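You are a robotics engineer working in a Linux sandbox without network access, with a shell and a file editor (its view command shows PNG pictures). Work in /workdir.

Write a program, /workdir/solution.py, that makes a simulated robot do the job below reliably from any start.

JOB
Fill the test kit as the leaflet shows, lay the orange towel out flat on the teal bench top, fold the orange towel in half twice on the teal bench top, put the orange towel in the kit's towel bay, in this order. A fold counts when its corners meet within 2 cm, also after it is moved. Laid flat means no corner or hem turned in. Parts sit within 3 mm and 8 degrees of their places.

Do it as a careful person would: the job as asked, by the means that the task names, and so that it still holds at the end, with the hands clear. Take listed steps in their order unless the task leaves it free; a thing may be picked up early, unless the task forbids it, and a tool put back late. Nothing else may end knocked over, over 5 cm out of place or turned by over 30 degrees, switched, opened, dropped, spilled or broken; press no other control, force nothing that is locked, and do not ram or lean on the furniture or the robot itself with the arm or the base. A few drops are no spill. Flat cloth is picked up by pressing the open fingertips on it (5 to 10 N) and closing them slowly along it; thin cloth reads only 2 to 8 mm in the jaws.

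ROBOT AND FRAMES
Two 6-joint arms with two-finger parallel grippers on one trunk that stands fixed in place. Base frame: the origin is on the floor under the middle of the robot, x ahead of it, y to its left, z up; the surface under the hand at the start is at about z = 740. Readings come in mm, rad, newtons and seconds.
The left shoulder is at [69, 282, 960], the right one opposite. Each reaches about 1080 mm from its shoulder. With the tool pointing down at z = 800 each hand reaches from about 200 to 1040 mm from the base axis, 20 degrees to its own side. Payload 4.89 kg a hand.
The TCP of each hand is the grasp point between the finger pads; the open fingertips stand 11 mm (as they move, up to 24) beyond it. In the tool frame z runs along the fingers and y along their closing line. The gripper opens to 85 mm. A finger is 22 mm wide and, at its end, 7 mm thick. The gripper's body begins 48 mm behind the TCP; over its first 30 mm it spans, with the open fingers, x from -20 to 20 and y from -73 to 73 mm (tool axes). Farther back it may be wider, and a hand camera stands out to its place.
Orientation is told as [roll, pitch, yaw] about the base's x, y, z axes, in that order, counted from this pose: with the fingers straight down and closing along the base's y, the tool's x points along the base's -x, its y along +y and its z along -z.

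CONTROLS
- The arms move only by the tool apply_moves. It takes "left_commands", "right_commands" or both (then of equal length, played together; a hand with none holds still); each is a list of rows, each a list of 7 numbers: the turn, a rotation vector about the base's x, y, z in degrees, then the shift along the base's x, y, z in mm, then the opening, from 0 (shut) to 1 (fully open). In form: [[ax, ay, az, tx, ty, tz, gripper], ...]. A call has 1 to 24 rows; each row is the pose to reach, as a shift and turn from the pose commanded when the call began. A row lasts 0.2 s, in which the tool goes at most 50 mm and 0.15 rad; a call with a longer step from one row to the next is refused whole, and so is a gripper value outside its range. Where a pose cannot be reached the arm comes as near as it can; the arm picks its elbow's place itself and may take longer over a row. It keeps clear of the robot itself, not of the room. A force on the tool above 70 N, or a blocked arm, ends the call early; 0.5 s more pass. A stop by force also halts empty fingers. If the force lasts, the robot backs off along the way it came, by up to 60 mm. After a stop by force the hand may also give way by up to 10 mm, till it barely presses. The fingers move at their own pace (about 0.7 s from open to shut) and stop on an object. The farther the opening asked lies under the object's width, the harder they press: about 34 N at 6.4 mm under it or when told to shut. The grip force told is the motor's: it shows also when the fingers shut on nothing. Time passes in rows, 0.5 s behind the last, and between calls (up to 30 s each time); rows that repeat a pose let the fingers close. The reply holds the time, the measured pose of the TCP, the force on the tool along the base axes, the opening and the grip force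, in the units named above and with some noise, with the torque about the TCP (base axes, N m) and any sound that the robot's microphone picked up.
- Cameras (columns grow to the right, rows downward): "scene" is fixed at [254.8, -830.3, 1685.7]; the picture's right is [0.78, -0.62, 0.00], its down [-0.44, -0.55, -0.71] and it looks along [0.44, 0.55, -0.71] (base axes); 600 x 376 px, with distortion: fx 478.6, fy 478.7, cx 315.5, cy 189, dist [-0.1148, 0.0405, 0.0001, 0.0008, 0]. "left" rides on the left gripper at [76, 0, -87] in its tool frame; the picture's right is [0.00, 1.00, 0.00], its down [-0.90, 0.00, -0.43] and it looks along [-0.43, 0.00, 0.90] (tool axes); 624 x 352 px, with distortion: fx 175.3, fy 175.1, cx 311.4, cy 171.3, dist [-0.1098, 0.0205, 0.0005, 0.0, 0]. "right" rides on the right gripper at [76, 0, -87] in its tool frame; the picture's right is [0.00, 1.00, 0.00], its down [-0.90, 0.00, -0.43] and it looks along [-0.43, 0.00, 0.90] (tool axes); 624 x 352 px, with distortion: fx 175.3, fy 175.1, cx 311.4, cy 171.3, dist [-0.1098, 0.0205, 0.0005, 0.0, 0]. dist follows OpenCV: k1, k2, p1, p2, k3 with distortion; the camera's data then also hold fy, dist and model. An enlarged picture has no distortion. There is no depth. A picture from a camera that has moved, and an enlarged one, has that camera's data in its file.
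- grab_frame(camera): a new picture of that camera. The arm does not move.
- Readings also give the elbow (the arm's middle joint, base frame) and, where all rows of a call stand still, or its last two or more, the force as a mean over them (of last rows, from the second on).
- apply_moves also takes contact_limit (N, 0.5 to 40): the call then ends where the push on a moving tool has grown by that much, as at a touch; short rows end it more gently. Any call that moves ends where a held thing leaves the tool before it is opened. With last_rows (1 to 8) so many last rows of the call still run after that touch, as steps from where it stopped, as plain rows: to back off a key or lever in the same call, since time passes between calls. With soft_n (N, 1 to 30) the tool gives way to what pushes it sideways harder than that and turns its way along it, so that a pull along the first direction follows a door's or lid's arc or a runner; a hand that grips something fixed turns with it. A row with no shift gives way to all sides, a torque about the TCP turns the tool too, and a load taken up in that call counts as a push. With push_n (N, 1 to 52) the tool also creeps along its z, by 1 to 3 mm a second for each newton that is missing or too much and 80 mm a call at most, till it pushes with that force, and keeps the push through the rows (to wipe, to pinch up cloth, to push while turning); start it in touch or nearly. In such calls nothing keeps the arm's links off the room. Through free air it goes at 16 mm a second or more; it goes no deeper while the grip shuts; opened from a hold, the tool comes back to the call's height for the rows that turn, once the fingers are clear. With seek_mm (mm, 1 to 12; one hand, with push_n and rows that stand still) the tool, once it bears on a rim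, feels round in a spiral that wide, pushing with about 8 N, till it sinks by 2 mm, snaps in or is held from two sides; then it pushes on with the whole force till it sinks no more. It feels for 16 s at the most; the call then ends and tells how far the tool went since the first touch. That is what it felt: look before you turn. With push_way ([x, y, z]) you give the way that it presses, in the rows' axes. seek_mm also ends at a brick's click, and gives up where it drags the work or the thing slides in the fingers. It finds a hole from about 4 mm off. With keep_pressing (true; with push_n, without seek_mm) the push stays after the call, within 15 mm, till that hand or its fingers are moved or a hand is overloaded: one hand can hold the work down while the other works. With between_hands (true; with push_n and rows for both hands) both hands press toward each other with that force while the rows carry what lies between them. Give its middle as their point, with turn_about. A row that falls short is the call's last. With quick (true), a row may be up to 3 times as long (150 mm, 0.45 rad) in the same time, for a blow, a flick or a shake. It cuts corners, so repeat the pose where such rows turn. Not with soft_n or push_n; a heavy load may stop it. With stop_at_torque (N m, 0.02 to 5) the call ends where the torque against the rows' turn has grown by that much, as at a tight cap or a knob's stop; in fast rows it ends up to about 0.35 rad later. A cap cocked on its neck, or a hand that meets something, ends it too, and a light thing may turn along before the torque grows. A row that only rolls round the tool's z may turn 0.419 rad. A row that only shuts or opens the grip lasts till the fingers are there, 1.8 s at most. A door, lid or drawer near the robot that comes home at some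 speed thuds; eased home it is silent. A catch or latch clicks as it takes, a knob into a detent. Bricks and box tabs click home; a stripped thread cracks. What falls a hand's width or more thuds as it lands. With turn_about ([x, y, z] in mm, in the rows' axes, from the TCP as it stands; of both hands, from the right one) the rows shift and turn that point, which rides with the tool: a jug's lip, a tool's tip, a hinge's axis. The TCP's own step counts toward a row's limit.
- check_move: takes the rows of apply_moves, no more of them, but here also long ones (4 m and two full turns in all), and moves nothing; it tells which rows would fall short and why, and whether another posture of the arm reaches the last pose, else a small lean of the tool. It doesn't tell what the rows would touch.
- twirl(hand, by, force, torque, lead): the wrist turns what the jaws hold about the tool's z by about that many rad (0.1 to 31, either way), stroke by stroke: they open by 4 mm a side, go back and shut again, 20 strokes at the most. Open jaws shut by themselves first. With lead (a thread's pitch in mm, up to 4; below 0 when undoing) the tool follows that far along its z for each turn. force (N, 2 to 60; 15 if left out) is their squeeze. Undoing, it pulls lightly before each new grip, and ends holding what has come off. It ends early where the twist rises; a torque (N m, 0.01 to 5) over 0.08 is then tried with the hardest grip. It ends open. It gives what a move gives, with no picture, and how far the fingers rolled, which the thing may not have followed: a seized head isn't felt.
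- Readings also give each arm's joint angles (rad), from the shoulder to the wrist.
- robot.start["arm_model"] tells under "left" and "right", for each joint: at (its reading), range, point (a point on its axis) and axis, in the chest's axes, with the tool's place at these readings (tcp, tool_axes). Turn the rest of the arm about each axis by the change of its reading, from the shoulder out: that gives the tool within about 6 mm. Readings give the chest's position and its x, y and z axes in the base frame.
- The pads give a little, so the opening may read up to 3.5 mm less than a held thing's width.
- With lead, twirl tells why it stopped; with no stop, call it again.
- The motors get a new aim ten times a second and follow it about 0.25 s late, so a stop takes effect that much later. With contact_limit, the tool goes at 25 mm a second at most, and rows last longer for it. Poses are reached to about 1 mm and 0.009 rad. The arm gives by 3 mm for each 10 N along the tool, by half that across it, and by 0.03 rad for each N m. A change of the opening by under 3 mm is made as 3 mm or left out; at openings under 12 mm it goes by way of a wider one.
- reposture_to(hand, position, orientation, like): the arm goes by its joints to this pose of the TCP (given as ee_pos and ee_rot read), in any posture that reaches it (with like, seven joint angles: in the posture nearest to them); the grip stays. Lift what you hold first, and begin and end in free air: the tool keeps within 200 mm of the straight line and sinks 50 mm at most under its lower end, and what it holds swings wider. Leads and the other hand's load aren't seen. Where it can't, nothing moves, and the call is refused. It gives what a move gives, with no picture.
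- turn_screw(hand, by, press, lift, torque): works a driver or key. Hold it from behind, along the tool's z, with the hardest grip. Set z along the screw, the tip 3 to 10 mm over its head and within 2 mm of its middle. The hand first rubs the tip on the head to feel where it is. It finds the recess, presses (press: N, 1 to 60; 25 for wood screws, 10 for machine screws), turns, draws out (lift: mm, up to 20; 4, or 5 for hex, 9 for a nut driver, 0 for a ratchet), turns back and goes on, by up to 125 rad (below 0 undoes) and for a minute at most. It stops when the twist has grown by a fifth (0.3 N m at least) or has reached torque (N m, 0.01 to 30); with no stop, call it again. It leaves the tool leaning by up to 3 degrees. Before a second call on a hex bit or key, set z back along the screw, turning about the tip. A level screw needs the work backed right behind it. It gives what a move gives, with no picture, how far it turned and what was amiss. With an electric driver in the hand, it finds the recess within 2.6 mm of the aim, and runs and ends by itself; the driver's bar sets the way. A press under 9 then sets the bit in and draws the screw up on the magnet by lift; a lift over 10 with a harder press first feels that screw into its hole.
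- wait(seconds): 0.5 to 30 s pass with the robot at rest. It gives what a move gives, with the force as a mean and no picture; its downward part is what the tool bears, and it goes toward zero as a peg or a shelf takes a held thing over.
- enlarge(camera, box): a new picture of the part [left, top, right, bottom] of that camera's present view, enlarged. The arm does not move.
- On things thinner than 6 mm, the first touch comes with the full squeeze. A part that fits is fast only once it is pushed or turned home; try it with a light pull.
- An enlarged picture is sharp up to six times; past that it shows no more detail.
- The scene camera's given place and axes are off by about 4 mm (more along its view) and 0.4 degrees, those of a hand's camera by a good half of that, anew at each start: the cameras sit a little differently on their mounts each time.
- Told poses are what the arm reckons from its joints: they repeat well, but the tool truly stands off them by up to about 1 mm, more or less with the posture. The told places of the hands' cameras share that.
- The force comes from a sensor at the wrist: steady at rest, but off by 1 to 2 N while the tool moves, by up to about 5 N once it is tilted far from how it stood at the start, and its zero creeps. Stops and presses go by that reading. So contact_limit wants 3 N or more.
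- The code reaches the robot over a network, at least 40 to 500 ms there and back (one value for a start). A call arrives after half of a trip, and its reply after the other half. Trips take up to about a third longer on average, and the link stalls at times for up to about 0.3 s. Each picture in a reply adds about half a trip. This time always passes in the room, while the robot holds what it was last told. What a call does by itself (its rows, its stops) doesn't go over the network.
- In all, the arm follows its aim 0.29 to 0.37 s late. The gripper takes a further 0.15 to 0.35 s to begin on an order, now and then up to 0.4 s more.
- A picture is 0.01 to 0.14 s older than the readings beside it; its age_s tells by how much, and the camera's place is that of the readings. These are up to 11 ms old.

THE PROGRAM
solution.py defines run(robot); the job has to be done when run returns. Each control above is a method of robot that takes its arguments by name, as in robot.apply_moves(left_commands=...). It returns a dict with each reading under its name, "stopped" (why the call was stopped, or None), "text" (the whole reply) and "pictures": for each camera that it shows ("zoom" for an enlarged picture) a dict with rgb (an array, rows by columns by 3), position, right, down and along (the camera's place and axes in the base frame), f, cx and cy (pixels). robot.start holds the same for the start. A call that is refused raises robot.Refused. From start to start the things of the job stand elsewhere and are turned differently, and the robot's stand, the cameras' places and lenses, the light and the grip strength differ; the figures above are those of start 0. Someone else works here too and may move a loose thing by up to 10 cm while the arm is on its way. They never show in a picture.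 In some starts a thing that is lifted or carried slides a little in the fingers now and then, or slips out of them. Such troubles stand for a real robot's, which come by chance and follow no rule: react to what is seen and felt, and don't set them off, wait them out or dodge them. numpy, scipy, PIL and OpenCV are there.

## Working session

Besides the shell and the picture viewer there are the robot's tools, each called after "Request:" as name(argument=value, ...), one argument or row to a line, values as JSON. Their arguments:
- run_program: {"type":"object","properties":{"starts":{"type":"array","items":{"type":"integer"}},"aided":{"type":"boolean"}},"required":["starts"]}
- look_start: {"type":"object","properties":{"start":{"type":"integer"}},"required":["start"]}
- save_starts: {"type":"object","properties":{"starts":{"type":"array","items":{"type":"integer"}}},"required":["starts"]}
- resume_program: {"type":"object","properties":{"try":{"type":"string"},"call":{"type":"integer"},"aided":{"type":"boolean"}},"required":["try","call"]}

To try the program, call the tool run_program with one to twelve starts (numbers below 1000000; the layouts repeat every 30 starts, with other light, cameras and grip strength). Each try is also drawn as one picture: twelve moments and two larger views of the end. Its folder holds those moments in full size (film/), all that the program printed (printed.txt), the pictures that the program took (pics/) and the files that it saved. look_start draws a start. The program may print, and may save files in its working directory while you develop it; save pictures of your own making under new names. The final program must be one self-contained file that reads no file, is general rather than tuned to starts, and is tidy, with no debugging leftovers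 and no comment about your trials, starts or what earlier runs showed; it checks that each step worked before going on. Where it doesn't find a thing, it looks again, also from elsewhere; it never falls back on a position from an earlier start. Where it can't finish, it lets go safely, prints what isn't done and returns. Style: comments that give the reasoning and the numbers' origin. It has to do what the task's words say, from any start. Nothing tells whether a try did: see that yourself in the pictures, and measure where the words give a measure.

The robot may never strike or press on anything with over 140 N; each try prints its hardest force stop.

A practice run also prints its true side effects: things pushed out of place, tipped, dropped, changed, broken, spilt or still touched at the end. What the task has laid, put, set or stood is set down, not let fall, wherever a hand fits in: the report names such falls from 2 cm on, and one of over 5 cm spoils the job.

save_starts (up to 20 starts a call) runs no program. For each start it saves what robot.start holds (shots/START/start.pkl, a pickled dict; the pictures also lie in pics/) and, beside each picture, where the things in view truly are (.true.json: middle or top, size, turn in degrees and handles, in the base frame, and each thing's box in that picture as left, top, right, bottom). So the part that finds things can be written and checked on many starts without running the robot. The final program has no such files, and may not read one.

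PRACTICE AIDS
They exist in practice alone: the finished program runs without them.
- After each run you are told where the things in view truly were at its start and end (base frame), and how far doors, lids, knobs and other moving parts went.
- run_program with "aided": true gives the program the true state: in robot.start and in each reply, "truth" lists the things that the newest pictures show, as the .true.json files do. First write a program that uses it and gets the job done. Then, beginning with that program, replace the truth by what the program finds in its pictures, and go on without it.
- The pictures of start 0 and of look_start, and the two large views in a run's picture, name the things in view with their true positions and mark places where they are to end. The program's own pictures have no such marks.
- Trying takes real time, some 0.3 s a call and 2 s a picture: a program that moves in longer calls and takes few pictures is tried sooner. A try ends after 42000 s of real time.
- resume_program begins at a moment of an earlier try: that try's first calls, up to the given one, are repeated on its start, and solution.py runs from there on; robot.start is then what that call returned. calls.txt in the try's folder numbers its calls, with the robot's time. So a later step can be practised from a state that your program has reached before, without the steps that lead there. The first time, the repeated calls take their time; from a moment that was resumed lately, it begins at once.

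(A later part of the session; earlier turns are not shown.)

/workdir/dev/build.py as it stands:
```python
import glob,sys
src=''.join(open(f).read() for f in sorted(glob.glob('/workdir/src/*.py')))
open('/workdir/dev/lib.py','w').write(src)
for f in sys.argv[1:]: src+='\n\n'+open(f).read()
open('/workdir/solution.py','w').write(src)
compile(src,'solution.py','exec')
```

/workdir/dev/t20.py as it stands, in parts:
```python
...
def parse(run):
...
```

```bash
cd /workdir; diff -r src dev/src_042; python3 dev/build.py; awk 'length>120' solution.py; wc -l solution.py; python3 dev/mock2.py | tail -15; python3 dev/mock3.py | tail -15; diff solution.py dev/solution_042.py
```

```text
diff -r src/50_towel_vision.py dev/src_042/50_towel_vision.py
159,161c159,162
<     def is_staggered(self, k, depth):
<         """Whether a layer is turned back at a corner, or ends more than that short of it."""
<         return (np.linalg.norm(self.shape.inner_edges(depth) - self.corners[k], axis=1) < 55).sum() > 10
---
>     def is_staggered(self, k):
>         """Whether a layer is turned back at a corner, or ends more than 13 mm short of it; with the stack's
>         thickness that would use up the 2 cm within which the corners must meet."""
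>         return (np.linalg.norm(self.shape.inner_edges(13) - self.corners[k], axis=1) < 55).sum() > 20
diff -r src/60_towel.py dev/src_042/60_towel.py
502c502
<         # pushed on. Stowing will work the top layers back by 4 mm and sideways by 3, which is allowed for here.
---
>         # pushed on. Stowing will work the top layers back by 2 mm and sideways by 3, which is allowed for here.
504c504
<         end, far = bite - 4 - 4, far + 3 * heading(turn + 90)
---
>         end, far = bite - 4 - 2, far + 3 * heading(turn + 90)
546,547c546
<         # A lower layer that has buckled shows only as a dent in a side. A layer that is 15 mm short would, with the
<         # stack's thickness, use up the 2 cm within which the corners must meet.
---
>         # A lower layer that has buckled shows only as a dent in a side.
550c549
<                 and not quad.is_staggered(quad.corner_toward(135), 15))
---
>                 and not quad.is_staggered(quad.corner_toward(135)))
562c561
<             neat = quad.is_folded(SIDE / 2, 8) and not quad.is_staggered(quad.corner_toward(-45), 18)
---
>             neat = quad.is_folded(SIDE / 2, 8) and not quad.is_staggered(quad.corner_toward(-45))
1867 solution.py
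LOW left [444.99880217 450.45937267 746.22623911]
LOW left [457.08442    606.47203143 745.23339327]
LOW left [444.76044695 427.2919782  746.22623911]
LOW left [429.89983087 606.48201104 745.23339327]
The towel lies folded in its bay.
Not done: these pockets of the kit are empty: red, green, blue, large, medium, small, coupling, coupling, coupling.
mock time 164 state 5
Not done: the towel is not stowed. What stopped the work: the towel does not lie flat.
Not done: these pockets of the kit are empty: red, green, blue, large, medium, small, coupling, coupling, coupling.
mock time 506 state 0
1242,1244c1242,1245
<     def is_staggered(self, k, depth):
<         """Whether a layer is turned back at a corner, or ends more than that short of it."""
<         return (np.linalg.norm(self.shape.inner_edges(depth) - self.corners[k], axis=1) < 55).sum() > 10
---
>     def is_staggered(self, k):
>         """Whether a layer is turned back at a corner, or ends more than 13 mm short of it; with the stack's
>         thickness that would use up the 2 cm within which the corners must meet."""
>         return (np.linalg.norm(self.shape.inner_edges(13) - self.corners[k], axis=1) < 55).sum() > 20
1778c1779
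<         # pushed on. Stowing will work the top layers back by 4 mm and sideways by 3, which is allowed for here.
---
>         # pushed on. Stowing will work the top layers back by 2 mm and sideways by 3, which is allowed for here.
1780c1781
<         end, far = bite - 4 - 4, far + 3 * heading(turn + 90)
---
>         end, far = bite - 4 - 2, far + 3 * heading(turn + 90)
1822,1823c1823
<         # A lower layer that has buckled shows only as a dent in a side. A layer that is 15 mm short would, with the
<         # stack's thickness, use up the 2 cm within which the corners must meet.
---
>         # A lower layer that has buckled shows only as a dent in a side.
1826c1826
<                 and not quad.is_staggered(quad.corner_toward(135), 15))
---
>                 and not quad.is_staggered(quad.corner_toward(135)))
1838c1838
<             neat = quad.is_folded(SIDE / 2, 8) and not quad.is_staggered(quad.corner_toward(-45), 18)
---
>             neat = quad.is_folded(SIDE / 2, 8) and not quad.is_staggered(quad.corner_toward(-45))
```

```bash
cd /workdir; cp solution.py dev/solution_043.py; rm -rf dev/src_043; cp -r src dev/src_043; python3 -c "import ast;ast.parse(open('solution.py').read());print('ok')"; wc -l solution.py; ls -d */ | head -60; cat dev/gaps.py
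```

```text
ok
1867 solution.py
dev/
out/
pics/
runs/
shots/
src/
start0/
import sys,numpy as np,json
for l in sys.stdin:
    if not l.strip(): continue
    n,c=l.split(' ',1); C=np.array(json.loads(c)); print(n,round(max(np.linalg.norm(a-b) for a in C for b in C),1),end='; ')
print()
```

Request:
run_program(
  starts=[236,237,238,239,240,241,242,243,244,245,246,247],
)

```text
start 236: the program ran to its end; ended at 1359 s after 670 calls; force stops 0; side effects: none; picture: runs/043_start236/film.png
truly, at the start (base frame, mm): blue test gauge middle [490.0, -236.0, 755.0], turned 102.0 degrees; green test gauge middle [629.0, -215.0, 755.0], turned 165.0 degrees; red test gauge middle [695.0, -1.0, 755.0], turned 150.0 degrees; small test adapter middle [752.0, -231.0, 756.0], turned -140.0 degrees; test coupling middle [650.0, -108.0, 758.0], turned -48.0 degrees; medium test adapter middle [480.0, -32.0, 756.0], turned 52.0 degrees; test coupling middle [579.0, -124.0, 758.0], turned 132.0 degrees; large test adapter middle [602.0, -49.0, 756.0], turned 12.0 degrees; test coupling middle [679.0, -67.0, 758.0], turned -78.0 degrees; orange towel middle [586.0, 174.0, 756.0], its own corners [[629.0, 191.0, 741.0], [689.0, 174.0, 745.0], [513.0, 147.0, 741.0], [521.0, 223.0, 741.0]], 26% lying open; teal bench top top [750.0, -70.0, 740.0], turned -90.0 degrees; kit's towel bay top [672.0, -395.0, 744.0], turned -90.0 degrees; test kit case middle [608.0, -395.0, 754.0], turned -90.0 degrees
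truly, at the end (base frame, mm): blue test gauge middle [538.0, -327.0, 767.0], turned -88.0 degrees; green test gauge middle [538.0, -395.0, 767.0], turned -92.0 degrees; red test gauge middle [538.0, -463.0, 767.0], turned -93.0 degrees; small test adapter middle [752.0, -231.0, 756.0], turned -140.0 degrees; test coupling middle [650.0, -108.0, 758.0], turned -48.0 degrees; medium test adapter middle [480.0, -32.0, 756.0], turned 52.0 degrees; test coupling middle [579.0, -124.0, 758.0], turned 132.0 degrees; large test adapter middle [602.0, -49.0, 756.0], turned 12.0 degrees; test coupling middle [679.0, -67.0, 758.0], turned -78.0 degrees; orange towel middle [586.0, 174.0, 756.0], its own corners [[629.0, 191.0, 741.0], [689.0, 174.0, 745.0], [513.0, 147.0, 741.0], [521.0, 223.0, 741.0]], 26% lying open; teal bench top top [750.0, -70.0, 740.0], turned -90.0 degrees; kit's towel bay top [672.0, -395.0, 744.0], turned -90.0 degrees; test kit case middle [608.0, -395.0, 754.0], turned -90.0 degrees
Not done: the towel is not stowed. What stopped the work: the kit is not full.
Not done: these pockets of the kit are empty: large, medium, small, coupling, coupling, coupling.

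start 237: the program ran to its end; ended at 505 s after 256 calls; force stops 0; side effects: none; picture: runs/043_start237/film.png
truly, at the start (base frame, mm): blue test gauge middle [399.0, -154.0, 755.0], turned 54.0 degrees; green test gauge middle [717.0, -213.0, 755.0], turned 107.0 degrees; red test gauge middle [638.0, -19.0, 755.0], turned -123.0 degrees; small test adapter middle [640.0, -180.0, 756.0], turned 105.0 degrees; test coupling middle [517.0, -293.0, 758.0], turned 174.0 degrees; medium test adapter middle [681.0, -104.0, 756.0], turned 47.0 degrees; test coupling middle [620.0, -243.0, 758.0], turned -84.0 degrees; large test adapter middle [403.0, -290.0, 756.0], turned 113.0 degrees; test coupling middle [623.0, -91.0, 758.0], turned -40.0 degrees; orange towel middle [552.0, 182.0, 756.0], its own corners [[610.0, 203.0, 741.0], [663.0, 137.0, 754.0], [455.0, 149.0, 741.0], [442.0, 278.0, 741.0]], 37% lying open; teal bench top top [700.0, -120.0, 740.0], turned -90.0 degrees; kit's towel bay top [622.0, -445.0, 744.0], turned -90.0 degrees; test kit case middle [558.0, -445.0, 754.0], turned -90.0 degrees
truly, at the end (base frame, mm): blue test gauge middle [487.0, -378.0, 767.0], turned -87.0 degrees; green test gauge middle [487.0, -445.0, 767.0], turned -87.0 degrees; red test gauge middle [488.0, -514.0, 767.0], turned -89.0 degrees; small test adapter middle [422.0, -393.0, 768.0], turned 90.0 degrees; test coupling middle [423.0, -494.0, 770.0], turned 175.0 degrees; medium test adapter middle [422.0, -461.0, 768.0], turned 31.0 degrees; test coupling middle [422.0, -428.0, 770.0], turned -84.0 degrees; large test adapter middle [422.0, -528.0, 768.0], turned 150.0 degrees; test coupling middle [422.0, -362.0, 770.0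], turned -40.0 degrees; orange towel middle [620.0, -449.0, 748.0], its own corners [[550.0, -379.0, 747.0], [553.0, -380.0, 745.0], [548.0, -384.0, 751.0], [551.0, -378.0, 748.0]], 27% lying open; teal bench top top [700.0, -120.0, 740.0], turned -90.0 degrees; kit's towel bay top [622.0, -445.0, 744.0], turned -90.0 degrees; test kit case middle [558.0, -445.0, 754.0], turned -90.0 degrees; test kit leaflet middle [889.0, -196.0, 873.0], turned -92.0 degrees
The towel lies folded in its bay.
The kit is full.

start 238: the program ran to its end; ended at 500 s after 240 calls; force stops 0; side effects: none; picture: runs/043_start238/film.png
truly, at the start (base frame, mm): blue test gauge middle [605.0, -160.0, 755.0], turned -133.0 degrees; green test gauge middle [671.0, -67.0, 755.0], turned 21.0 degrees; red test gauge middle [712.0, -158.0, 755.0], turned -133.0 degrees; small test adapter middle [566.0, 58.0, 756.0], turned 4.0 degrees; test coupling middle [461.0, -201.0, 758.0], turned -87.0 degrees; medium test adapter middle [495.0, -56.0, 756.0], turned -85.0 degrees; test coupling middle [521.0, -128.0, 758.0], turned -164.0 degrees; large test adapter middle [706.0, 29.0, 756.0], turned -46.0 degrees; test coupling middle [784.0, -58.0, 758.0], turned -15.0 degrees; orange towel middle [623.0, 195.0, 756.0], its own corners [[670.0, 216.0, 741.0], [726.0, 158.0, 745.0], [540.0, 176.0, 741.0], [605.0, 279.0, 762.0]], 31% lying open; teal bench top top [750.0, -20.0, 740.0], turned -90.0 degrees; kit's towel bay top [672.0, -345.0, 744.0], turned -90.0 degrees; test kit case middle [608.0, -345.0, 754.0], turned -90.0 degrees; test kit leaflet middle [957.0, -168.0, 873.0], turned -83.0 degrees
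truly, at the end (base frame, mm): blue test gauge middle [537.0, -277.0, 767.0], turned -93.0 degrees; green test gauge middle [537.0, -346.0, 767.0], turned -89.0 degrees; red test gauge middle [537.0, -412.0, 767.0], turned -93.0 degrees; small test adapter middle [472.0, -293.0, 768.0], turned 30.0 degrees; test coupling middle [472.0, -392.0, 770.0], turned -68.0 degrees; medium test adapter middle [472.0, -359.0, 768.0], turned -89.0 degrees; test coupling middle [473.0, -327.0, 770.0], turned -162.0 degrees; large test adapter middle [472.0, -426.0, 768.0], turned -28.0 degrees; test coupling middle [472.0, -260.0, 770.0], turned -15.0 degrees; orange towel middle [670.0, -341.0, 748.0], its own corners [[603.0, -276.0, 750.0], [601.0, -272.0, 748.0], [601.0, -271.0, 747.0], [601.0, -272.0, 745.0]], 26% lying open; teal bench top top [750.0, -20.0, 740.0], turned -90.0 degrees; kit's towel bay top [672.0, -345.0, 744.0], turned -90.0 degrees; test kit case middle [608.0, -345.0, 754.0], turned -90.0 degrees; test kit leaflet middle [957.0, -168.0, 873.0], turned -83.0 degrees
The towel lies folded in its bay.
The kit is full.

start 239: the program ran to its end; ended at 694 s after 291 calls; force stops 0; side effects: none; picture: runs/043_start239/film.png
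truly, at the start (base frame, mm): blue test gauge middle [550.0, -109.0, 755.0], turned 51.0 degrees; green test gauge middle [702.0, -125.0, 755.0], turned -65.0 degrees; red test gauge middle [769.0, -219.0, 755.0], turned -39.0 degrees; small test adapter middle [518.0, -220.0, 756.0], turned -58.0 degrees; test coupling middle [663.0, -54.0, 758.0], turned -168.0 degrees; medium test adapter middle [818.0, -73.0, 756.0], turned -172.0 degrees; test coupling middle [721.0, 31.0, 758.0], turned 161.0 degrees; large test adapter middle [548.0, -26.0, 756.0], turned 90.0 degrees; test coupling middle [765.0, 34.0, 758.0], turned 128.0 degrees; orange towel middle [560.0, 190.0, 753.0], its own corners [[615.0, 186.0, 741.0], [666.0, 141.0, 741.0], [476.0, 190.0, 741.0], [459.0, 269.0, 771.0]], 36% lying open; teal bench top top [750.0, -70.0, 740.0], turned -90.0 degrees; kit's towel bay top [672.0, -395.0, 744.0], turned -90.0 degrees; test kit case middle [608.0, -395.0, 754.0], turned -90.0 degrees
truly, at the end (base frame, mm): blue test gauge middle [537.0, -327.0, 767.0], turned -89.0 degrees; green test gauge middle [537.0, -395.0, 767.0], turned -90.0 degrees; red test gauge middle [537.0, -462.0, 767.0], turned -91.0 degrees; small test adapter middle [472.0, -342.0, 768.0], turned -31.0 degrees; test coupling middle [473.0, -442.0, 770.0], turned -137.0 degrees; medium test adapter middle [472.0, -409.0, 768.0], turned -152.0 degrees; test coupling middle [473.0, -376.0, 770.0], turned 163.0 degrees; large test adapter middle [472.0, -476.0, 768.0], turned -149.0 degrees; test coupling middle [472.0, -310.0, 770.0], turned 128.0 degrees; orange towel middle [668.0, -390.0, 747.0], its own corners [[599.0, -318.0, 747.0], [603.0, -322.0, 745.0], [601.0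, -322.0, 751.0], [601.0, -316.0, 747.0]], 28% lying open; teal bench top top [750.0, -70.0, 740.0], turned -90.0 degrees; kit's towel bay top [672.0, -395.0, 744.0], turned -90.0 degrees; test kit case middle [608.0, -395.0, 754.0], turned -90.0 degrees
The towel lies folded in its bay.
The kit is full.

start 240: the program ran to its end; ended at 506 s after 245 calls; force stops 0; side effects: none; picture: runs/043_start240/film.png
truly, at the start (base frame, mm): blue test gauge middle [508.0, 45.0, 755.0], turned -125.0 degrees; green test gauge middle [410.0, -153.0, 755.0], turned -144.0 degrees; red test gauge middle [662.0, -26.0, 755.0], turned -79.0 degrees; small test adapter middle [653.0, 71.0, 756.0], turned -102.0 degrees; test coupling middle [500.0, -47.0, 758.0], turned 111.0 degrees; medium test adapter middle [533.0, -139.0, 756.0], turned -115.0 degrees; test coupling middle [682.0, -178.0, 758.0], turned -141.0 degrees; large test adapter middle [685.0, -119.0, 756.0], turned 107.0 degrees; test coupling middle [589.0, -114.0, 758.0], turned 39.0 degrees; orange towel middle [543.0, 254.0, 754.0], its own corners [[600.0, 275.0, 741.0], [654.0, 211.0, 745.0], [460.0, 249.0, 741.0], [454.0, 353.0, 741.0]], 34% lying open; teal bench top top [700.0, -20.0, 740.0], turned -90.0 degrees; kit's towel bay top [622.0, -345.0, 744.0], turned -90.0 degrees; test kit case middle [558.0, -345.0, 754.0], turned -90.0 degrees; test kit leaflet middle [898.0, -186.0, 873.0], turned -90.0 degrees
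truly, at the end (base frame, mm): blue test gauge middle [486.0, -276.0, 767.0], turned -93.0 degrees; green test gauge middle [487.0, -344.0, 767.0], turned -92.0 degrees; red test gauge middle [487.0, -413.0, 767.0], turned -91.0 degrees; small test adapter middle [422.0, -293.0, 768.0], turned -90.0 degrees; test coupling middle [422.0, -260.0, 770.0], turned 111.0 degrees; medium test adapter middle [422.0, -359.0, 768.0], turned -92.0 degrees; test coupling middle [422.0, -326.0, 770.0], turned -139.0 degrees; large test adapter middle [422.0, -426.0, 768.0], turned 89.0 degrees; test coupling middle [422.0, -393.0, 770.0], turned 43.0 degrees; orange towel middle [619.0, -342.0, 748.0], its own corners [[551.0, -270.0, 747.0], [555.0, -274.0, 745.0], [555.0, -274.0, 750.0], [551.0, -267.0, 748.0]], 28% lying open; teal bench top top [700.0, -20.0, 740.0], turned -90.0 degrees; kit's towel bay top [622.0, -345.0, 744.0], turned -90.0 degrees; test kit case middle [558.0, -345.0, 754.0], turned -90.0 degrees; test kit leaflet middle [898.0, -186.0, 873.0], turned -90.0 degrees
The towel lies folded in its bay.
The kit is full.

start 241: the program ran to its end; ended at 574 s after 270 calls; force stops 0; side effects: none; picture: runs/043_start241/film.png
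truly, at the start (base frame, mm): blue test gauge middle [652.0, 85.0, 755.0], turned 90.0 degrees; green test gauge middle [481.0, -119.0, 755.0], turned 121.0 degrees; red test gauge middle [544.0, -24.0, 755.0], turned -175.0 degrees; small test adapter middle [346.0, 92.0, 756.0], turned -11.0 degrees; test coupling middle [366.0, -61.0, 758.0], turned 129.0 degrees; medium test adapter middle [457.0, 152.0, 756.0], turned -38.0 degrees; test coupling middle [673.0, -120.0, 758.0], turned 51.0 degrees; large test adapter middle [436.0, -20.0, 756.0], turned -87.0 degrees; test coupling middle [429.0, 61.0, 758.0], turned 89.0 degrees; orange towel middle [522.0, 233.0, 755.0], its own corners [[570.0, 243.0, 741.0], [613.0, 189.0, 746.0], [436.0, 220.0, 741.0], [513.0, 322.0, 744.0]], 30% lying open; teal bench top top [650.0, 30.0, 740.0], turned -90.0 degrees; kit's towel bay top [572.0, -295.0, 744.0], turned -90.0 degrees; test kit leaflet middle [830.0, -135.0, 873.0], turned -88.0 degrees; test kit case middle [508.0, -295.0, 754.0], turned -90.0 degrees
truly, at the end (base frame, mm): blue test gauge middle [437.0, -232.0, 767.0], turned -87.0 degrees; green test gauge middle [436.0, -299.0, 767.0], turned -94.0 degrees; red test gauge middle [436.0, -367.0, 767.0], turned -93.0 degrees; small test adapter middle [372.0, -247.0, 768.0], turned -29.0 degrees; test coupling middle [371.0, -347.0, 770.0], turned 129.0 degrees; medium test adapter middle [373.0, -314.0, 768.0], turned -31.0 degrees; test coupling middle [372.0, -281.0, 770.0], turned 49.0 degrees; large test adapter middle [371.0, -381.0, 768.0], turned -89.0 degrees; test coupling middle [373.0, -215.0, 770.0], turned 89.0 degrees; orange towel middle [567.0, -300.0, 748.0], its own corners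 [[497.0, -231.0, 747.0], [499.0, -233.0, 745.0], [501.0, -230.0, 749.0], [501.0, -224.0, 747.0]], 28% lying open; teal bench top top [650.0, 30.0, 740.0], turned -90.0 degrees; kit's towel bay top [572.0, -300.0, 744.0], turned -90.0 degrees; test kit case middle [508.0, -300.0, 754.0], turned -90.0 degrees; test kit leaflet middle [830.0, -135.0, 873.0], turned -88.0 degrees
The towel lies folded in its bay.
The kit is full.

start 242: the program ran to its end; ended at 462 s after 239 calls; force stops 0; side effects: none; picture: runs/043_start242/film.png
truly, at the start (base frame, mm): blue test gauge middle [578.0, -77.0, 755.0], turned 122.0 degrees; green test gauge middle [658.0, -162.0, 755.0], turned -70.0 degrees; red test gauge middle [707.0, -72.0, 755.0], turned -17.0 degrees; small test adapter middle [604.0, 123.0, 756.0], turned -89.0 degrees; test coupling middle [493.0, -144.0, 758.0], turned -46.0 degrees; medium test adapter middle [532.0, 9.0, 756.0], turned 16.0 degrees; test coupling middle [629.0, 22.0, 758.0], turned 11.0 degrees; large test adapter middle [432.0, -47.0, 756.0], turned -84.0 degrees; test coupling middle [635.0, 73.0, 758.0], turned 38.0 degrees; orange towel middle [518.0, 266.0, 756.0], its own corners [[581.0, 296.0, 741.0], [634.0, 237.0, 749.0], [456.0, 250.0, 741.0], [427.0, 374.0, 744.0]], 39% lying open; teal bench top top [700.0, -20.0, 740.0], turned -90.0 degrees; kit's towel bay top [622.0, -345.0, 744.0], turned -90.0 degrees; test kit case middle [558.0, -345.0, 754.0], turned -90.0 degrees; test kit leaflet middle [903.0, -209.0, 873.0], turned -87.0 degrees
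truly, at the end (base frame, mm): blue test gauge middle [488.0, -278.0, 767.0], turned -90.0 degrees; green test gauge middle [487.0, -346.0, 767.0], turned -88.0 degrees; red test gauge middle [487.0, -413.0, 767.0], turned -88.0 degrees; small test adapter middle [423.0, -294.0, 768.0], turned -90.0 degrees; test coupling middle [422.0, -393.0, 770.0], turned -34.0 degrees; medium test adapter middle [422.0, -360.0, 768.0], turned 31.0 degrees; test coupling middle [422.0, -328.0, 770.0], turned 11.0 degrees; large test adapter middle [422.0, -427.0, 768.0], turned -90.0 degrees; test coupling middle [422.0, -261.0, 770.0], turned 38.0 degrees; orange towel middle [617.0, -349.0, 748.0], its own corners [[549.0, -275.0, 746.0], [549.0, -280.0, 745.0], [552.0, -276.0, 750.0], [551.0, -277.0, 748.0]], 27% lying open; teal bench top top [700.0, -20.0, 740.0], turned -90.0 degrees; kit's towel bay top [622.0, -345.0, 744.0], turned -90.0 degrees; test kit case middle [558.0, -345.0, 754.0], turned -90.0 degrees; test kit leaflet middle [903.0, -209.0, 873.0], turned -87.0 degrees
The towel lies folded in its bay.
The kit is full.

start 243: the program ran to its end; ended at 686 s after 310 calls; force stops 0; side effects: none; picture: runs/043_start243/film.png
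truly, at the start (base frame, mm): blue test gauge middle [688.0, -179.0, 755.0], turned -108.0 degrees; green test gauge middle [569.0, -178.0, 755.0], turned 5.0 degrees; red test gauge middle [601.0, -274.0, 755.0], turned 57.0 degrees; small test adapter middle [809.0, -110.0, 756.0], turned -131.0 degrees; test coupling middle [798.0, -241.0, 758.0], turned 157.0 degrees; medium test adapter middle [470.0, -295.0, 756.0], turned -24.0 degrees; test coupling middle [473.0, -30.0, 758.0], turned -33.0 degrees; large test adapter middle [795.0, -163.0, 756.0], turned -92.0 degrees; test coupling middle [593.0, -27.0, 758.0], turned 95.0 degrees; orange towel middle [568.0, 126.0, 755.0], its own corners [[624.0, 176.0, 741.0], [682.0, 121.0, 765.0], [490.0, 68.0, 741.0], [459.0, 184.0, 741.0]], 40% lying open; teal bench top top [750.0, -120.0, 740.0], turned -90.0 degrees; kit's towel bay top [672.0, -445.0, 744.0], turned -90.0 degrees; test kit case middle [608.0, -445.0, 754.0], turned -90.0 degrees; test kit leaflet middle [963.0, -246.0, 873.0], turned -85.0 degrees
truly, at the end (base frame, mm): blue test gauge middle [537.0, -376.0, 767.0], turned -92.0 degrees; green test gauge middle [537.0, -444.0, 767.0], turned -89.0 degrees; red test gauge middle [538.0, -513.0, 767.0], turned -89.0 degrees; small test adapter middle [473.0, -392.0, 768.0], turned -151.0 degrees; test coupling middle [473.0, -492.0, 770.0], turned -169.0 degrees; medium test adapter middle [474.0, -460.0, 768.0], turned -28.0 degrees; test coupling middle [473.0, -427.0, 770.0], turned -34.0 degrees; large test adapter middle [472.0, -527.0, 768.0], turned -89.0 degrees; test coupling middle [473.0, -360.0, 770.0], turned 96.0 degrees; orange towel middle [670.0, -441.0, 748.0], its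 own corners [[603.0, -372.0, 745.0], [599.0, -379.0, 755.0], [600.0, -372.0, 755.0], [600.0, -371.0, 748.0]], 27% lying open; teal bench top top [750.0, -120.0, 740.0], turned -90.0 degrees; kit's towel bay top [672.0, -445.0, 744.0], turned -90.0 degrees; test kit case middle [608.0, -445.0, 754.0], turned -90.0 degrees; test kit leaflet middle [963.0, -246.0, 873.0], turned -85.0 degrees
The towel lies folded in its bay.
The kit is full.

start 244: the program ran to its end; ended at 493 s after 242 calls; force stops 0; side effects: none; picture: runs/043_start244/film.png
truly, at the start (base frame, mm): blue test gauge middle [656.0, -119.0, 755.0], turned 16.0 degrees; green test gauge middle [528.0, -83.0, 755.0], turned -138.0 degrees; red test gauge middle [543.0, 32.0, 755.0], turned 65.0 degrees; small test adapter middle [368.0, -9.0, 756.0], turned 133.0 degrees; test coupling middle [377.0, 61.0, 758.0], turned -124.0 degrees; medium test adapter middle [377.0, -83.0, 756.0], turned 130.0 degrees; test coupling middle [662.0, -31.0, 758.0], turned 139.0 degrees; large test adapter middle [665.0, -196.0, 756.0], turned 72.0 degrees; test coupling middle [440.0, 16.0, 758.0], turned -30.0 degrees; orange towel middle [427.0, 246.0, 753.0], its own corners [[481.0, 307.0, 741.0], [555.0, 262.0, 755.0], [341.0, 159.0, 741.0], [312.0, 299.0, 742.0]], 43% lying open; teal bench top top [600.0, -20.0, 740.0], turned -90.0 degrees; kit's towel bay top [522.0, -345.0, 744.0], turned -90.0 degrees; test kit case middle [458.0, -345.0, 754.0], turned -90.0 degrees; test kit leaflet middle [813.0, -195.0, 873.0], turned -90.0 degrees
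truly, at the end (base frame, mm): blue test gauge middle [388.0, -277.0, 767.0], turned -88.0 degrees; green test gauge middle [387.0, -345.0, 767.0], turned -92.0 degrees; red test gauge middle [387.0, -414.0, 767.0], turned -88.0 degrees; small test adapter middle [322.0, -292.0, 768.0], turned 150.0 degrees; test coupling middle [323.0, -327.0, 770.0], turned -122.0 degrees; medium test adapter middle [322.0, -360.0, 768.0], turned 150.0 degrees; test coupling middle [322.0, -261.0, 770.0], turned 139.0 degrees; large test adapter middle [322.0, -427.0, 768.0], turned 93.0 degrees; test coupling middle [323.0, -392.0, 770.0], turned -25.0 degrees; orange towel middle [521.0, -340.0, 748.0], its own corners [[451.0, -268.0, 749.0], [451.0, -272.0, 747.0], [455.0, -269.0, 745.0], [452.0, -276.0, 751.0]], 27% lying open; teal bench top top [600.0, -20.0, 740.0], turned -90.0 degrees; kit's towel bay top [522.0, -345.0, 744.0], turned -90.0 degrees; test kit case middle [458.0, -345.0, 754.0], turned -90.0 degrees; test kit leaflet middle [813.0, -195.0, 873.0], turned -90.0 degrees
The towel lies folded in its bay.
The kit is full.

start 245: the program ran to its end; ended at 548 s after 241 calls; force stops 0; side effects: none; picture: runs/043_start245/film.png
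truly, at the start (base frame, mm): blue test gauge middle [538.0, 10.0, 755.0], turned 173.0 degrees; green test gauge middle [493.0, 103.0, 755.0], turned -23.0 degrees; red test gauge middle [685.0, 30.0, 755.0], turned -93.0 degrees; small test adapter middle [793.0, 110.0, 756.0], turned -55.0 degrees; test coupling middle [754.0, -7.0, 758.0], turned -62.0 degrees; medium test adapter middle [649.0, 118.0, 756.0], turned 121.0 degrees; test coupling middle [802.0, 34.0, 758.0], turned 118.0 degrees; large test adapter middle [639.0, -78.0, 756.0], turned -177.0 degrees; test coupling middle [758.0, -87.0, 758.0], turned 155.0 degrees; orange towel middle [639.0, 288.0, 755.0], its own corners [[692.0, 291.0, 741.0], [739.0, 235.0, 742.0], [552.0, 299.0, 741.0], [653.0, 374.0, 741.0]], 31% lying open; teal bench top top [750.0, 30.0, 740.0], turned -90.0 degrees; kit's towel bay top [672.0, -295.0, 744.0], turned -90.0 degrees; test kit case middle [608.0, -295.0, 754.0], turned -90.0 degrees
truly, at the end (base frame, mm): blue test gauge middle [537.0, -227.0, 767.0], turned -94.0 degrees; green test gauge middle [537.0, -295.0, 767.0], turned -91.0 degrees; red test gauge middle [536.0, -363.0, 767.0], turned -91.0 degrees; small test adapter middle [472.0, -243.0, 768.0], turned -29.0 degrees; test coupling middle [472.0, -277.0, 770.0], turned -60.0 degrees; medium test adapter middle [472.0, -310.0, 768.0], turned 89.0 degrees; test coupling middle [472.0, -211.0, 770.0], turned 118.0 degrees; large test adapter middle [472.0, -377.0, 768.0], turned 151.0 degrees; test coupling middle [473.0, -343.0, 770.0], turned -158.0 degrees; orange towel middle [667.0, -290.0, 748.0], its own corners [[602.0, -221.0, 745.0], [599.0, -227.0, 754.0], [600.0, -221.0,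 748.0], [598.0, -219.0, 747.0]], 27% lying open; teal bench top top [750.0, 30.0, 740.0], turned -90.0 degrees; kit's towel bay top [672.0, -295.0, 744.0], turned -90.0 degrees; test kit case middle [608.0, -295.0, 754.0], turned -90.0 degrees; test kit leaflet middle [956.0, -96.0, 873.0], turned -87.0 degrees
The towel lies folded in its bay.
The kit is full.

start 246: the program ran to its end; ended at 519 s after 241 calls; force stops 0; side effects: none; picture: runs/043_start246/film.png
truly, at the start (base frame, mm): blue test gauge middle [443.0, 20.0, 755.0], turned -28.0 degrees; green test gauge middle [623.0, -169.0, 755.0], turned 123.0 degrees; red test gauge middle [363.0, -100.0, 755.0], turned -56.0 degrees; small test adapter middle [368.0, 0.0, 756.0], turned -1.0 degrees; test coupling middle [647.0, 52.0, 758.0], turned -92.0 degrees; medium test adapter middle [568.0, 85.0, 756.0], turned 58.0 degrees; test coupling middle [531.0, -78.0, 758.0], turned 7.0 degrees; large test adapter middle [527.0, -170.0, 756.0], turned 35.0 degrees; test coupling middle [588.0, -104.0, 758.0], turned -122.0 degrees; orange towel middle [457.0, 250.0, 759.0], its own corners [[507.0, 277.0, 741.0], [552.0, 219.0, 774.0], [363.0, 202.0, 741.0], [435.0, 330.0, 776.0]], 29% lying open; teal bench top top [650.0, -20.0, 740.0], turned -90.0 degrees; kit's towel bay top [572.0, -345.0, 744.0], turned -90.0 degrees; test kit case middle [508.0, -345.0, 754.0], turned -90.0 degrees; test kit leaflet middle [847.0, -227.0, 873.0], turned -88.0 degrees
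truly, at the end (base frame, mm): blue test gauge middle [438.0, -277.0, 767.0], turned -91.0 degrees; green test gauge middle [438.0, -346.0, 767.0], turned -88.0 degrees; red test gauge middle [438.0, -413.0, 767.0], turned -92.0 degrees; small test adapter middle [373.0, -293.0, 768.0], turned 31.0 degrees; test coupling middle [372.0, -261.0, 770.0], turned -93.0 degrees; medium test adapter middle [373.0, -360.0, 768.0], turned 90.0 degrees; test coupling middle [372.0, -393.0, 770.0], turned 47.0 degrees; large test adapter middle [373.0, -427.0, 768.0], turned 30.0 degrees; test coupling middle [373.0, -327.0, 770.0], turned -120.0 degrees; orange towel middle [570.0, -342.0, 749.0], its own corners [[501.0, -282.0, 745.0], [500.0, -276.0, 752.0], [503.0, -271.0, 747.0], [498.0, -281.0, 748.0]], 27% lying open; teal bench top top [650.0, -20.0, 740.0], turned -90.0 degrees; kit's towel bay top [572.0, -345.0, 744.0], turned -90.0 degrees; test kit case middle [508.0, -345.0, 754.0], turned -90.0 degrees; test kit leaflet middle [847.0, -227.0, 873.0], turned -88.0 degrees
The towel lies folded in its bay.
The kit is full.

start 247: the program ran to its end; ended at 684 s after 310 calls; force stops 0; side effects: none; picture: runs/043_start247/film.png
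truly, at the start (base frame, mm): blue test gauge middle [627.0, 0.0, 755.0], turned 179.0 degrees; green test gauge middle [728.0, 89.0, 755.0], turned 164.0 degrees; red test gauge middle [489.0, 105.0, 755.0], turned 92.0 degrees; small test adapter middle [430.0, 124.0, 756.0], turned 85.0 degrees; test coupling middle [722.0, 29.0, 758.0], turned -23.0 degrees; medium test adapter middle [604.0, 115.0, 756.0], turned 15.0 degrees; test coupling middle [601.0, 68.0, 758.0], turned -26.0 degrees; large test adapter middle [414.0, -106.0, 756.0], turned 156.0 degrees; test coupling middle [518.0, 46.0, 758.0], turned 64.0 degrees; orange towel middle [524.0, 271.0, 756.0], its own corners [[575.0, 297.0, 741.0], [634.0, 261.0, 754.0], [441.0, 216.0, 741.0], [484.0, 356.0, 755.0]], 32% lying open; teal bench top top [700.0, 30.0, 740.0], turned -90.0 degrees; kit's towel bay top [622.0, -295.0, 744.0], turned -90.0 degrees; test kit case middle [558.0, -295.0, 754.0], turned -90.0 degrees; test kit leaflet middle [902.0, -118.0, 873.0], turned -88.0 degrees
truly, at the end (base frame, mm): blue test gauge middle [487.0, -232.0, 767.0], turned -91.0 degrees; green test gauge middle [486.0, -300.0, 767.0], turned -94.0 degrees; red test gauge middle [487.0, -368.0, 767.0], turned -92.0 degrees; small test adapter middle [422.0, -248.0, 768.0], turned 90.0 degrees; test coupling middle [422.0, -215.0, 770.0], turned -23.0 degrees; medium test adapter middle [422.0, -315.0, 768.0], turned 29.0 degrees; test coupling middle [421.0, -281.0, 770.0], turned -26.0 degrees; large test adapter middle [421.0, -382.0, 768.0], turned 150.0 degrees; test coupling middle [422.0, -348.0, 770.0], turned 65.0 degrees; orange towel middle [617.0, -300.0, 748.0], its own corners [[547.0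, -235.0, 752.0], [548.0, -232.0, 745.0], [545.0, -229.0, 747.0], [550.0, -229.0, 752.0]], 28% lying open; teal bench top top [700.0, 30.0, 740.0], turned -90.0 degrees; kit's towel bay top [622.0, -300.0, 744.0], turned -90.0 degrees; test kit case middle [558.0, -300.0, 754.0], turned -90.0 degrees; test kit leaflet middle [902.0, -118.0, 873.0], turned -88.0 degrees
The towel lies folded in its bay.
The kit is full.
```

```bash
cd /workdir; python3 dev/gaps.py <<'E'
237 [[550.0, -379.0, 747.0], [553.0, -380.0, 745.0], [548.0, -384.0, 751.0], [551.0, -378.0, 748.0]]
238 [[603.0, -276.0, 750.0], [601.0, -272.0, 748.0], [601.0, -271.0, 747.0], [601.0, -272.0, 745.0]]
239 [[599.0, -318.0, 747.0], [603.0, -322.0, 745.0], [601.0, -322.0, 751.0], [601.0, -316.0, 747.0]]
240 [[551.0, -270.0, 747.0], [555.0, -274.0, 745.0], [555.0, -274.0, 750.0], [551.0, -267.0, 748.0]]
241 [[497.0, -231.0, 747.0], [499.0, -233.0, 745.0], [501.0, -230.0, 749.0], [501.0, -224.0, 747.0]]
242 [[549.0, -275.0, 746.0], [549.0, -280.0, 745.0], [552.0, -276.0, 750.0], [551.0, -277.0, 748.0]]
243 [[603.0, -372.0, 745.0], [599.0, -379.0, 755.0], [600.0, -372.0, 755.0], [600.0, -371.0, 748.0]]
244 [[451.0, -268.0, 749.0], [451.0, -272.0, 747.0], [455.0, -269.0, 745.0], [452.0, -276.0, 751.0]]
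245 [[602.0, -221.0, 745.0], [599.0, -227.0, 754.0], [600.0, -221.0, 748.0], [598.0, -219.0, 747.0]]
246 [[501.0, -282.0, 745.0], [500.0, -276.0, 752.0], [503.0, -271.0, 747.0], [498.0, -281.0, 748.0]]
247 [[547.0, -235.0, 752.0], [548.0, -232.0, 745.0], [545.0, -229.0, 747.0], [550.0, -229.0, 752.0]]
E
ls runs/043_start236 runs/043_start236/pics | head -80; cat runs/043_start236/printed.txt; cut -c1-150 runs/043_start236/calls.txt | sed -n 1,140p
```

```text
237 8.8; 238 6.7; 239 7.2; 240 8.6; 241 9.4; 242 7.1; 243 12.8; 244 9.7; 245 11.2; 246 11.4; 247 8.1; 
runs/043_start236:
calls.txt
film
film.png
pics
printed.txt
solution.py

runs/043_start236/pics:
000_left.json
000_left.png
000_right.json
000_right.png
000_scene.json
000_scene.png
003_zoom.json
003_zoom.png
007_zoom.json
007_zoom.png
009_zoom.json
009_zoom.png
012_zoom.json
012_zoom.png
015_zoom.json
015_zoom.png
021_zoom.json
021_zoom.png
028_zoom.json
028_zoom.png
031_zoom.json
031_zoom.png
037_zoom.json
037_zoom.png
045_zoom.json
045_zoom.png
047_zoom.json
047_zoom.png
055_zoom.json
055_zoom.png
061_zoom.json
061_zoom.png
064_zoom.json
064_zoom.png
066_zoom.json
066_zoom.png
069_zoom.json
069_zoom.png
071_zoom.json
071_zoom.png
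074_zoom.json
074_zoom.png
076_zoom.json
076_zoom.png
079_zoom.json
079_zoom.png
081_zoom.json
081_zoom.png
084_zoom.json
084_zoom.png
086_zoom.json
086_zoom.png
089_zoom.json
089_zoom.png
091_zoom.json
091_zoom.png
094_zoom.json
094_zoom.png
096_zoom.json
096_zoom.png
099_zoom.json
099_zoom.png
101_zoom.json
101_zoom.png
103_zoom.json
103_zoom.png
106_zoom.json
106_zoom.png
108_zoom.json
108_zoom.png
111_zoom.json
Not done: the towel is not stowed. What stopped the work: the kit is not full.
Not done: these pockets of the kit are empty: large, medium, small, coupling, coupling, coupling.
1 2.5 s apply_moves
2 4.5 s apply_moves
3 4.9 s enlarge
4 8.3 s apply_moves
5 9.8 s apply_moves
6 10.2 s enlarge
7 13.3 s apply_moves
8 13.7 s enlarge
9 17.8 s apply_moves
10 18.2 s enlarge
11 21.4 s apply_moves
12 21.7 s enlarge
13 23.5 s apply_moves
14 25.4 s apply_moves
15 27.9 s apply_moves
16 32.6 s apply_moves
17 33.1 s enlarge
18 35.1 s apply_moves
19 37.6 s apply_moves
20 39.3 s apply_moves
21 40.7 s apply_moves
22 41.2 s enlarge
23 46.9 s apply_moves
24 47.3 s enlarge
25 48.9 s apply_moves
26 50.8 s apply_moves
27 53.4 s apply_moves
28 57.5 s apply_moves
29 57.9 s enlarge
30 59.9 s apply_moves
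31 61.7 s apply_moves
32 63.6 s apply_moves
33 65.7 s apply_moves
34 67.1 s apply_moves
35 67.5 s enlarge
36 69.8 s apply_moves
37 70.3 s enlarge
38 72.2 s apply_moves
39 74.2 s apply_moves
40 76.7 s apply_moves
41 82.7 s apply_moves
42 83.9 s apply_moves
43 84.4 s enlarge
44 86.4 s apply_moves
45 89.0 s apply_moves
46 90.6 s apply_moves
47 92.1 s apply_moves
48 92.5 s enlarge
49 97.0 s apply_moves
50 97.5 s enlarge
51 99.9 s apply_moves
52 100.3 s enlarge
53 104.5 s apply_moves
54 105.0 s enlarge
55 109.2 s apply_moves
56 109.7 s enlarge
57 112.6 s apply_moves
58 113.0 s enlarge
59 115.6 s apply_moves
60 116.0 s enlarge
61 119.3 s apply_moves
62 119.7 s enlarge
63 123.6 s apply_moves
64 123.9 s enlarge
65 127.4 s apply_moves
66 127.8 s enlarge
67 131.0 s apply_moves
68 131.4 s enlarge
69 135.9 s apply_moves
70 136.5 s enlarge
71 139.9 s apply_moves
72 140.3 s enlarge
73 144.3 s apply_moves
74 144.8 s enlarge
75 149.0 s apply_moves
76 149.4 s enlarge
77 152.3 s apply_moves
78 152.7 s enlarge
79 155.2 s apply_moves
80 155.6 s enlarge
81 159.6 s apply_moves
82 160.1 s enlarge
83 164.9 s apply_moves
84 165.3 s enlarge
85 169.3 s apply_moves
86 169.8 s enlarge
87 173.9 s apply_moves
88 174.3 s enlarge
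89 178.6 s apply_moves
90 179.0 s enlarge
91 182.4 s apply_moves
92 182.9 s enlarge
93 186.7 s apply_moves
94 187.1 s enlarge
95 189.5 s apply_moves
96 189.9 s enlarge
97 193.9 s apply_moves
98 194.3 s enlarge
99 199.0 s apply_moves
100 199.4 s enlarge
101 203.4 s apply_moves
102 203.9 s enlarge
103 208.0 s apply_moves
104 208.5 s enlarge
105 212.7 s apply_moves
106 213.1 s enlarge
107 217.4 s apply_moves
108 217.8 s enlarge
109 220.8 s apply_moves
110 221.2 s enlarge
111 223.6 s apply_moves
112 224.1 s enlarge
113 227.6 s apply_moves
114 227.9 s enlarge
115 231.9 s apply_moves
116 232.3 s enlarge
117 235.6 s apply_moves
118 236.0 s enlarge
119 239.5 s apply_moves
120 239.9 s enlarge
121 244.2 s apply_moves
122 244.7 s enlarge
123 248.1 s apply_moves
124 248.5 s enlarge
125 252.3 s apply_moves
126 252.7 s enlarge
127 255.2 s apply_moves
128 255.8 s enlarge
129 259.9 s apply_moves
130 260.3 s enlarge
131 265.1 s apply_moves
132 265.6 s enlarge
133 269.9 s apply_moves
134 270.2 s enlarge
135 273.7 s apply_moves
136 274.1 s enlarge
137 277.8 s apply_moves
138 278.2 s enlarge
139 281.6 s apply_moves
140 282.0 s enlarge
```

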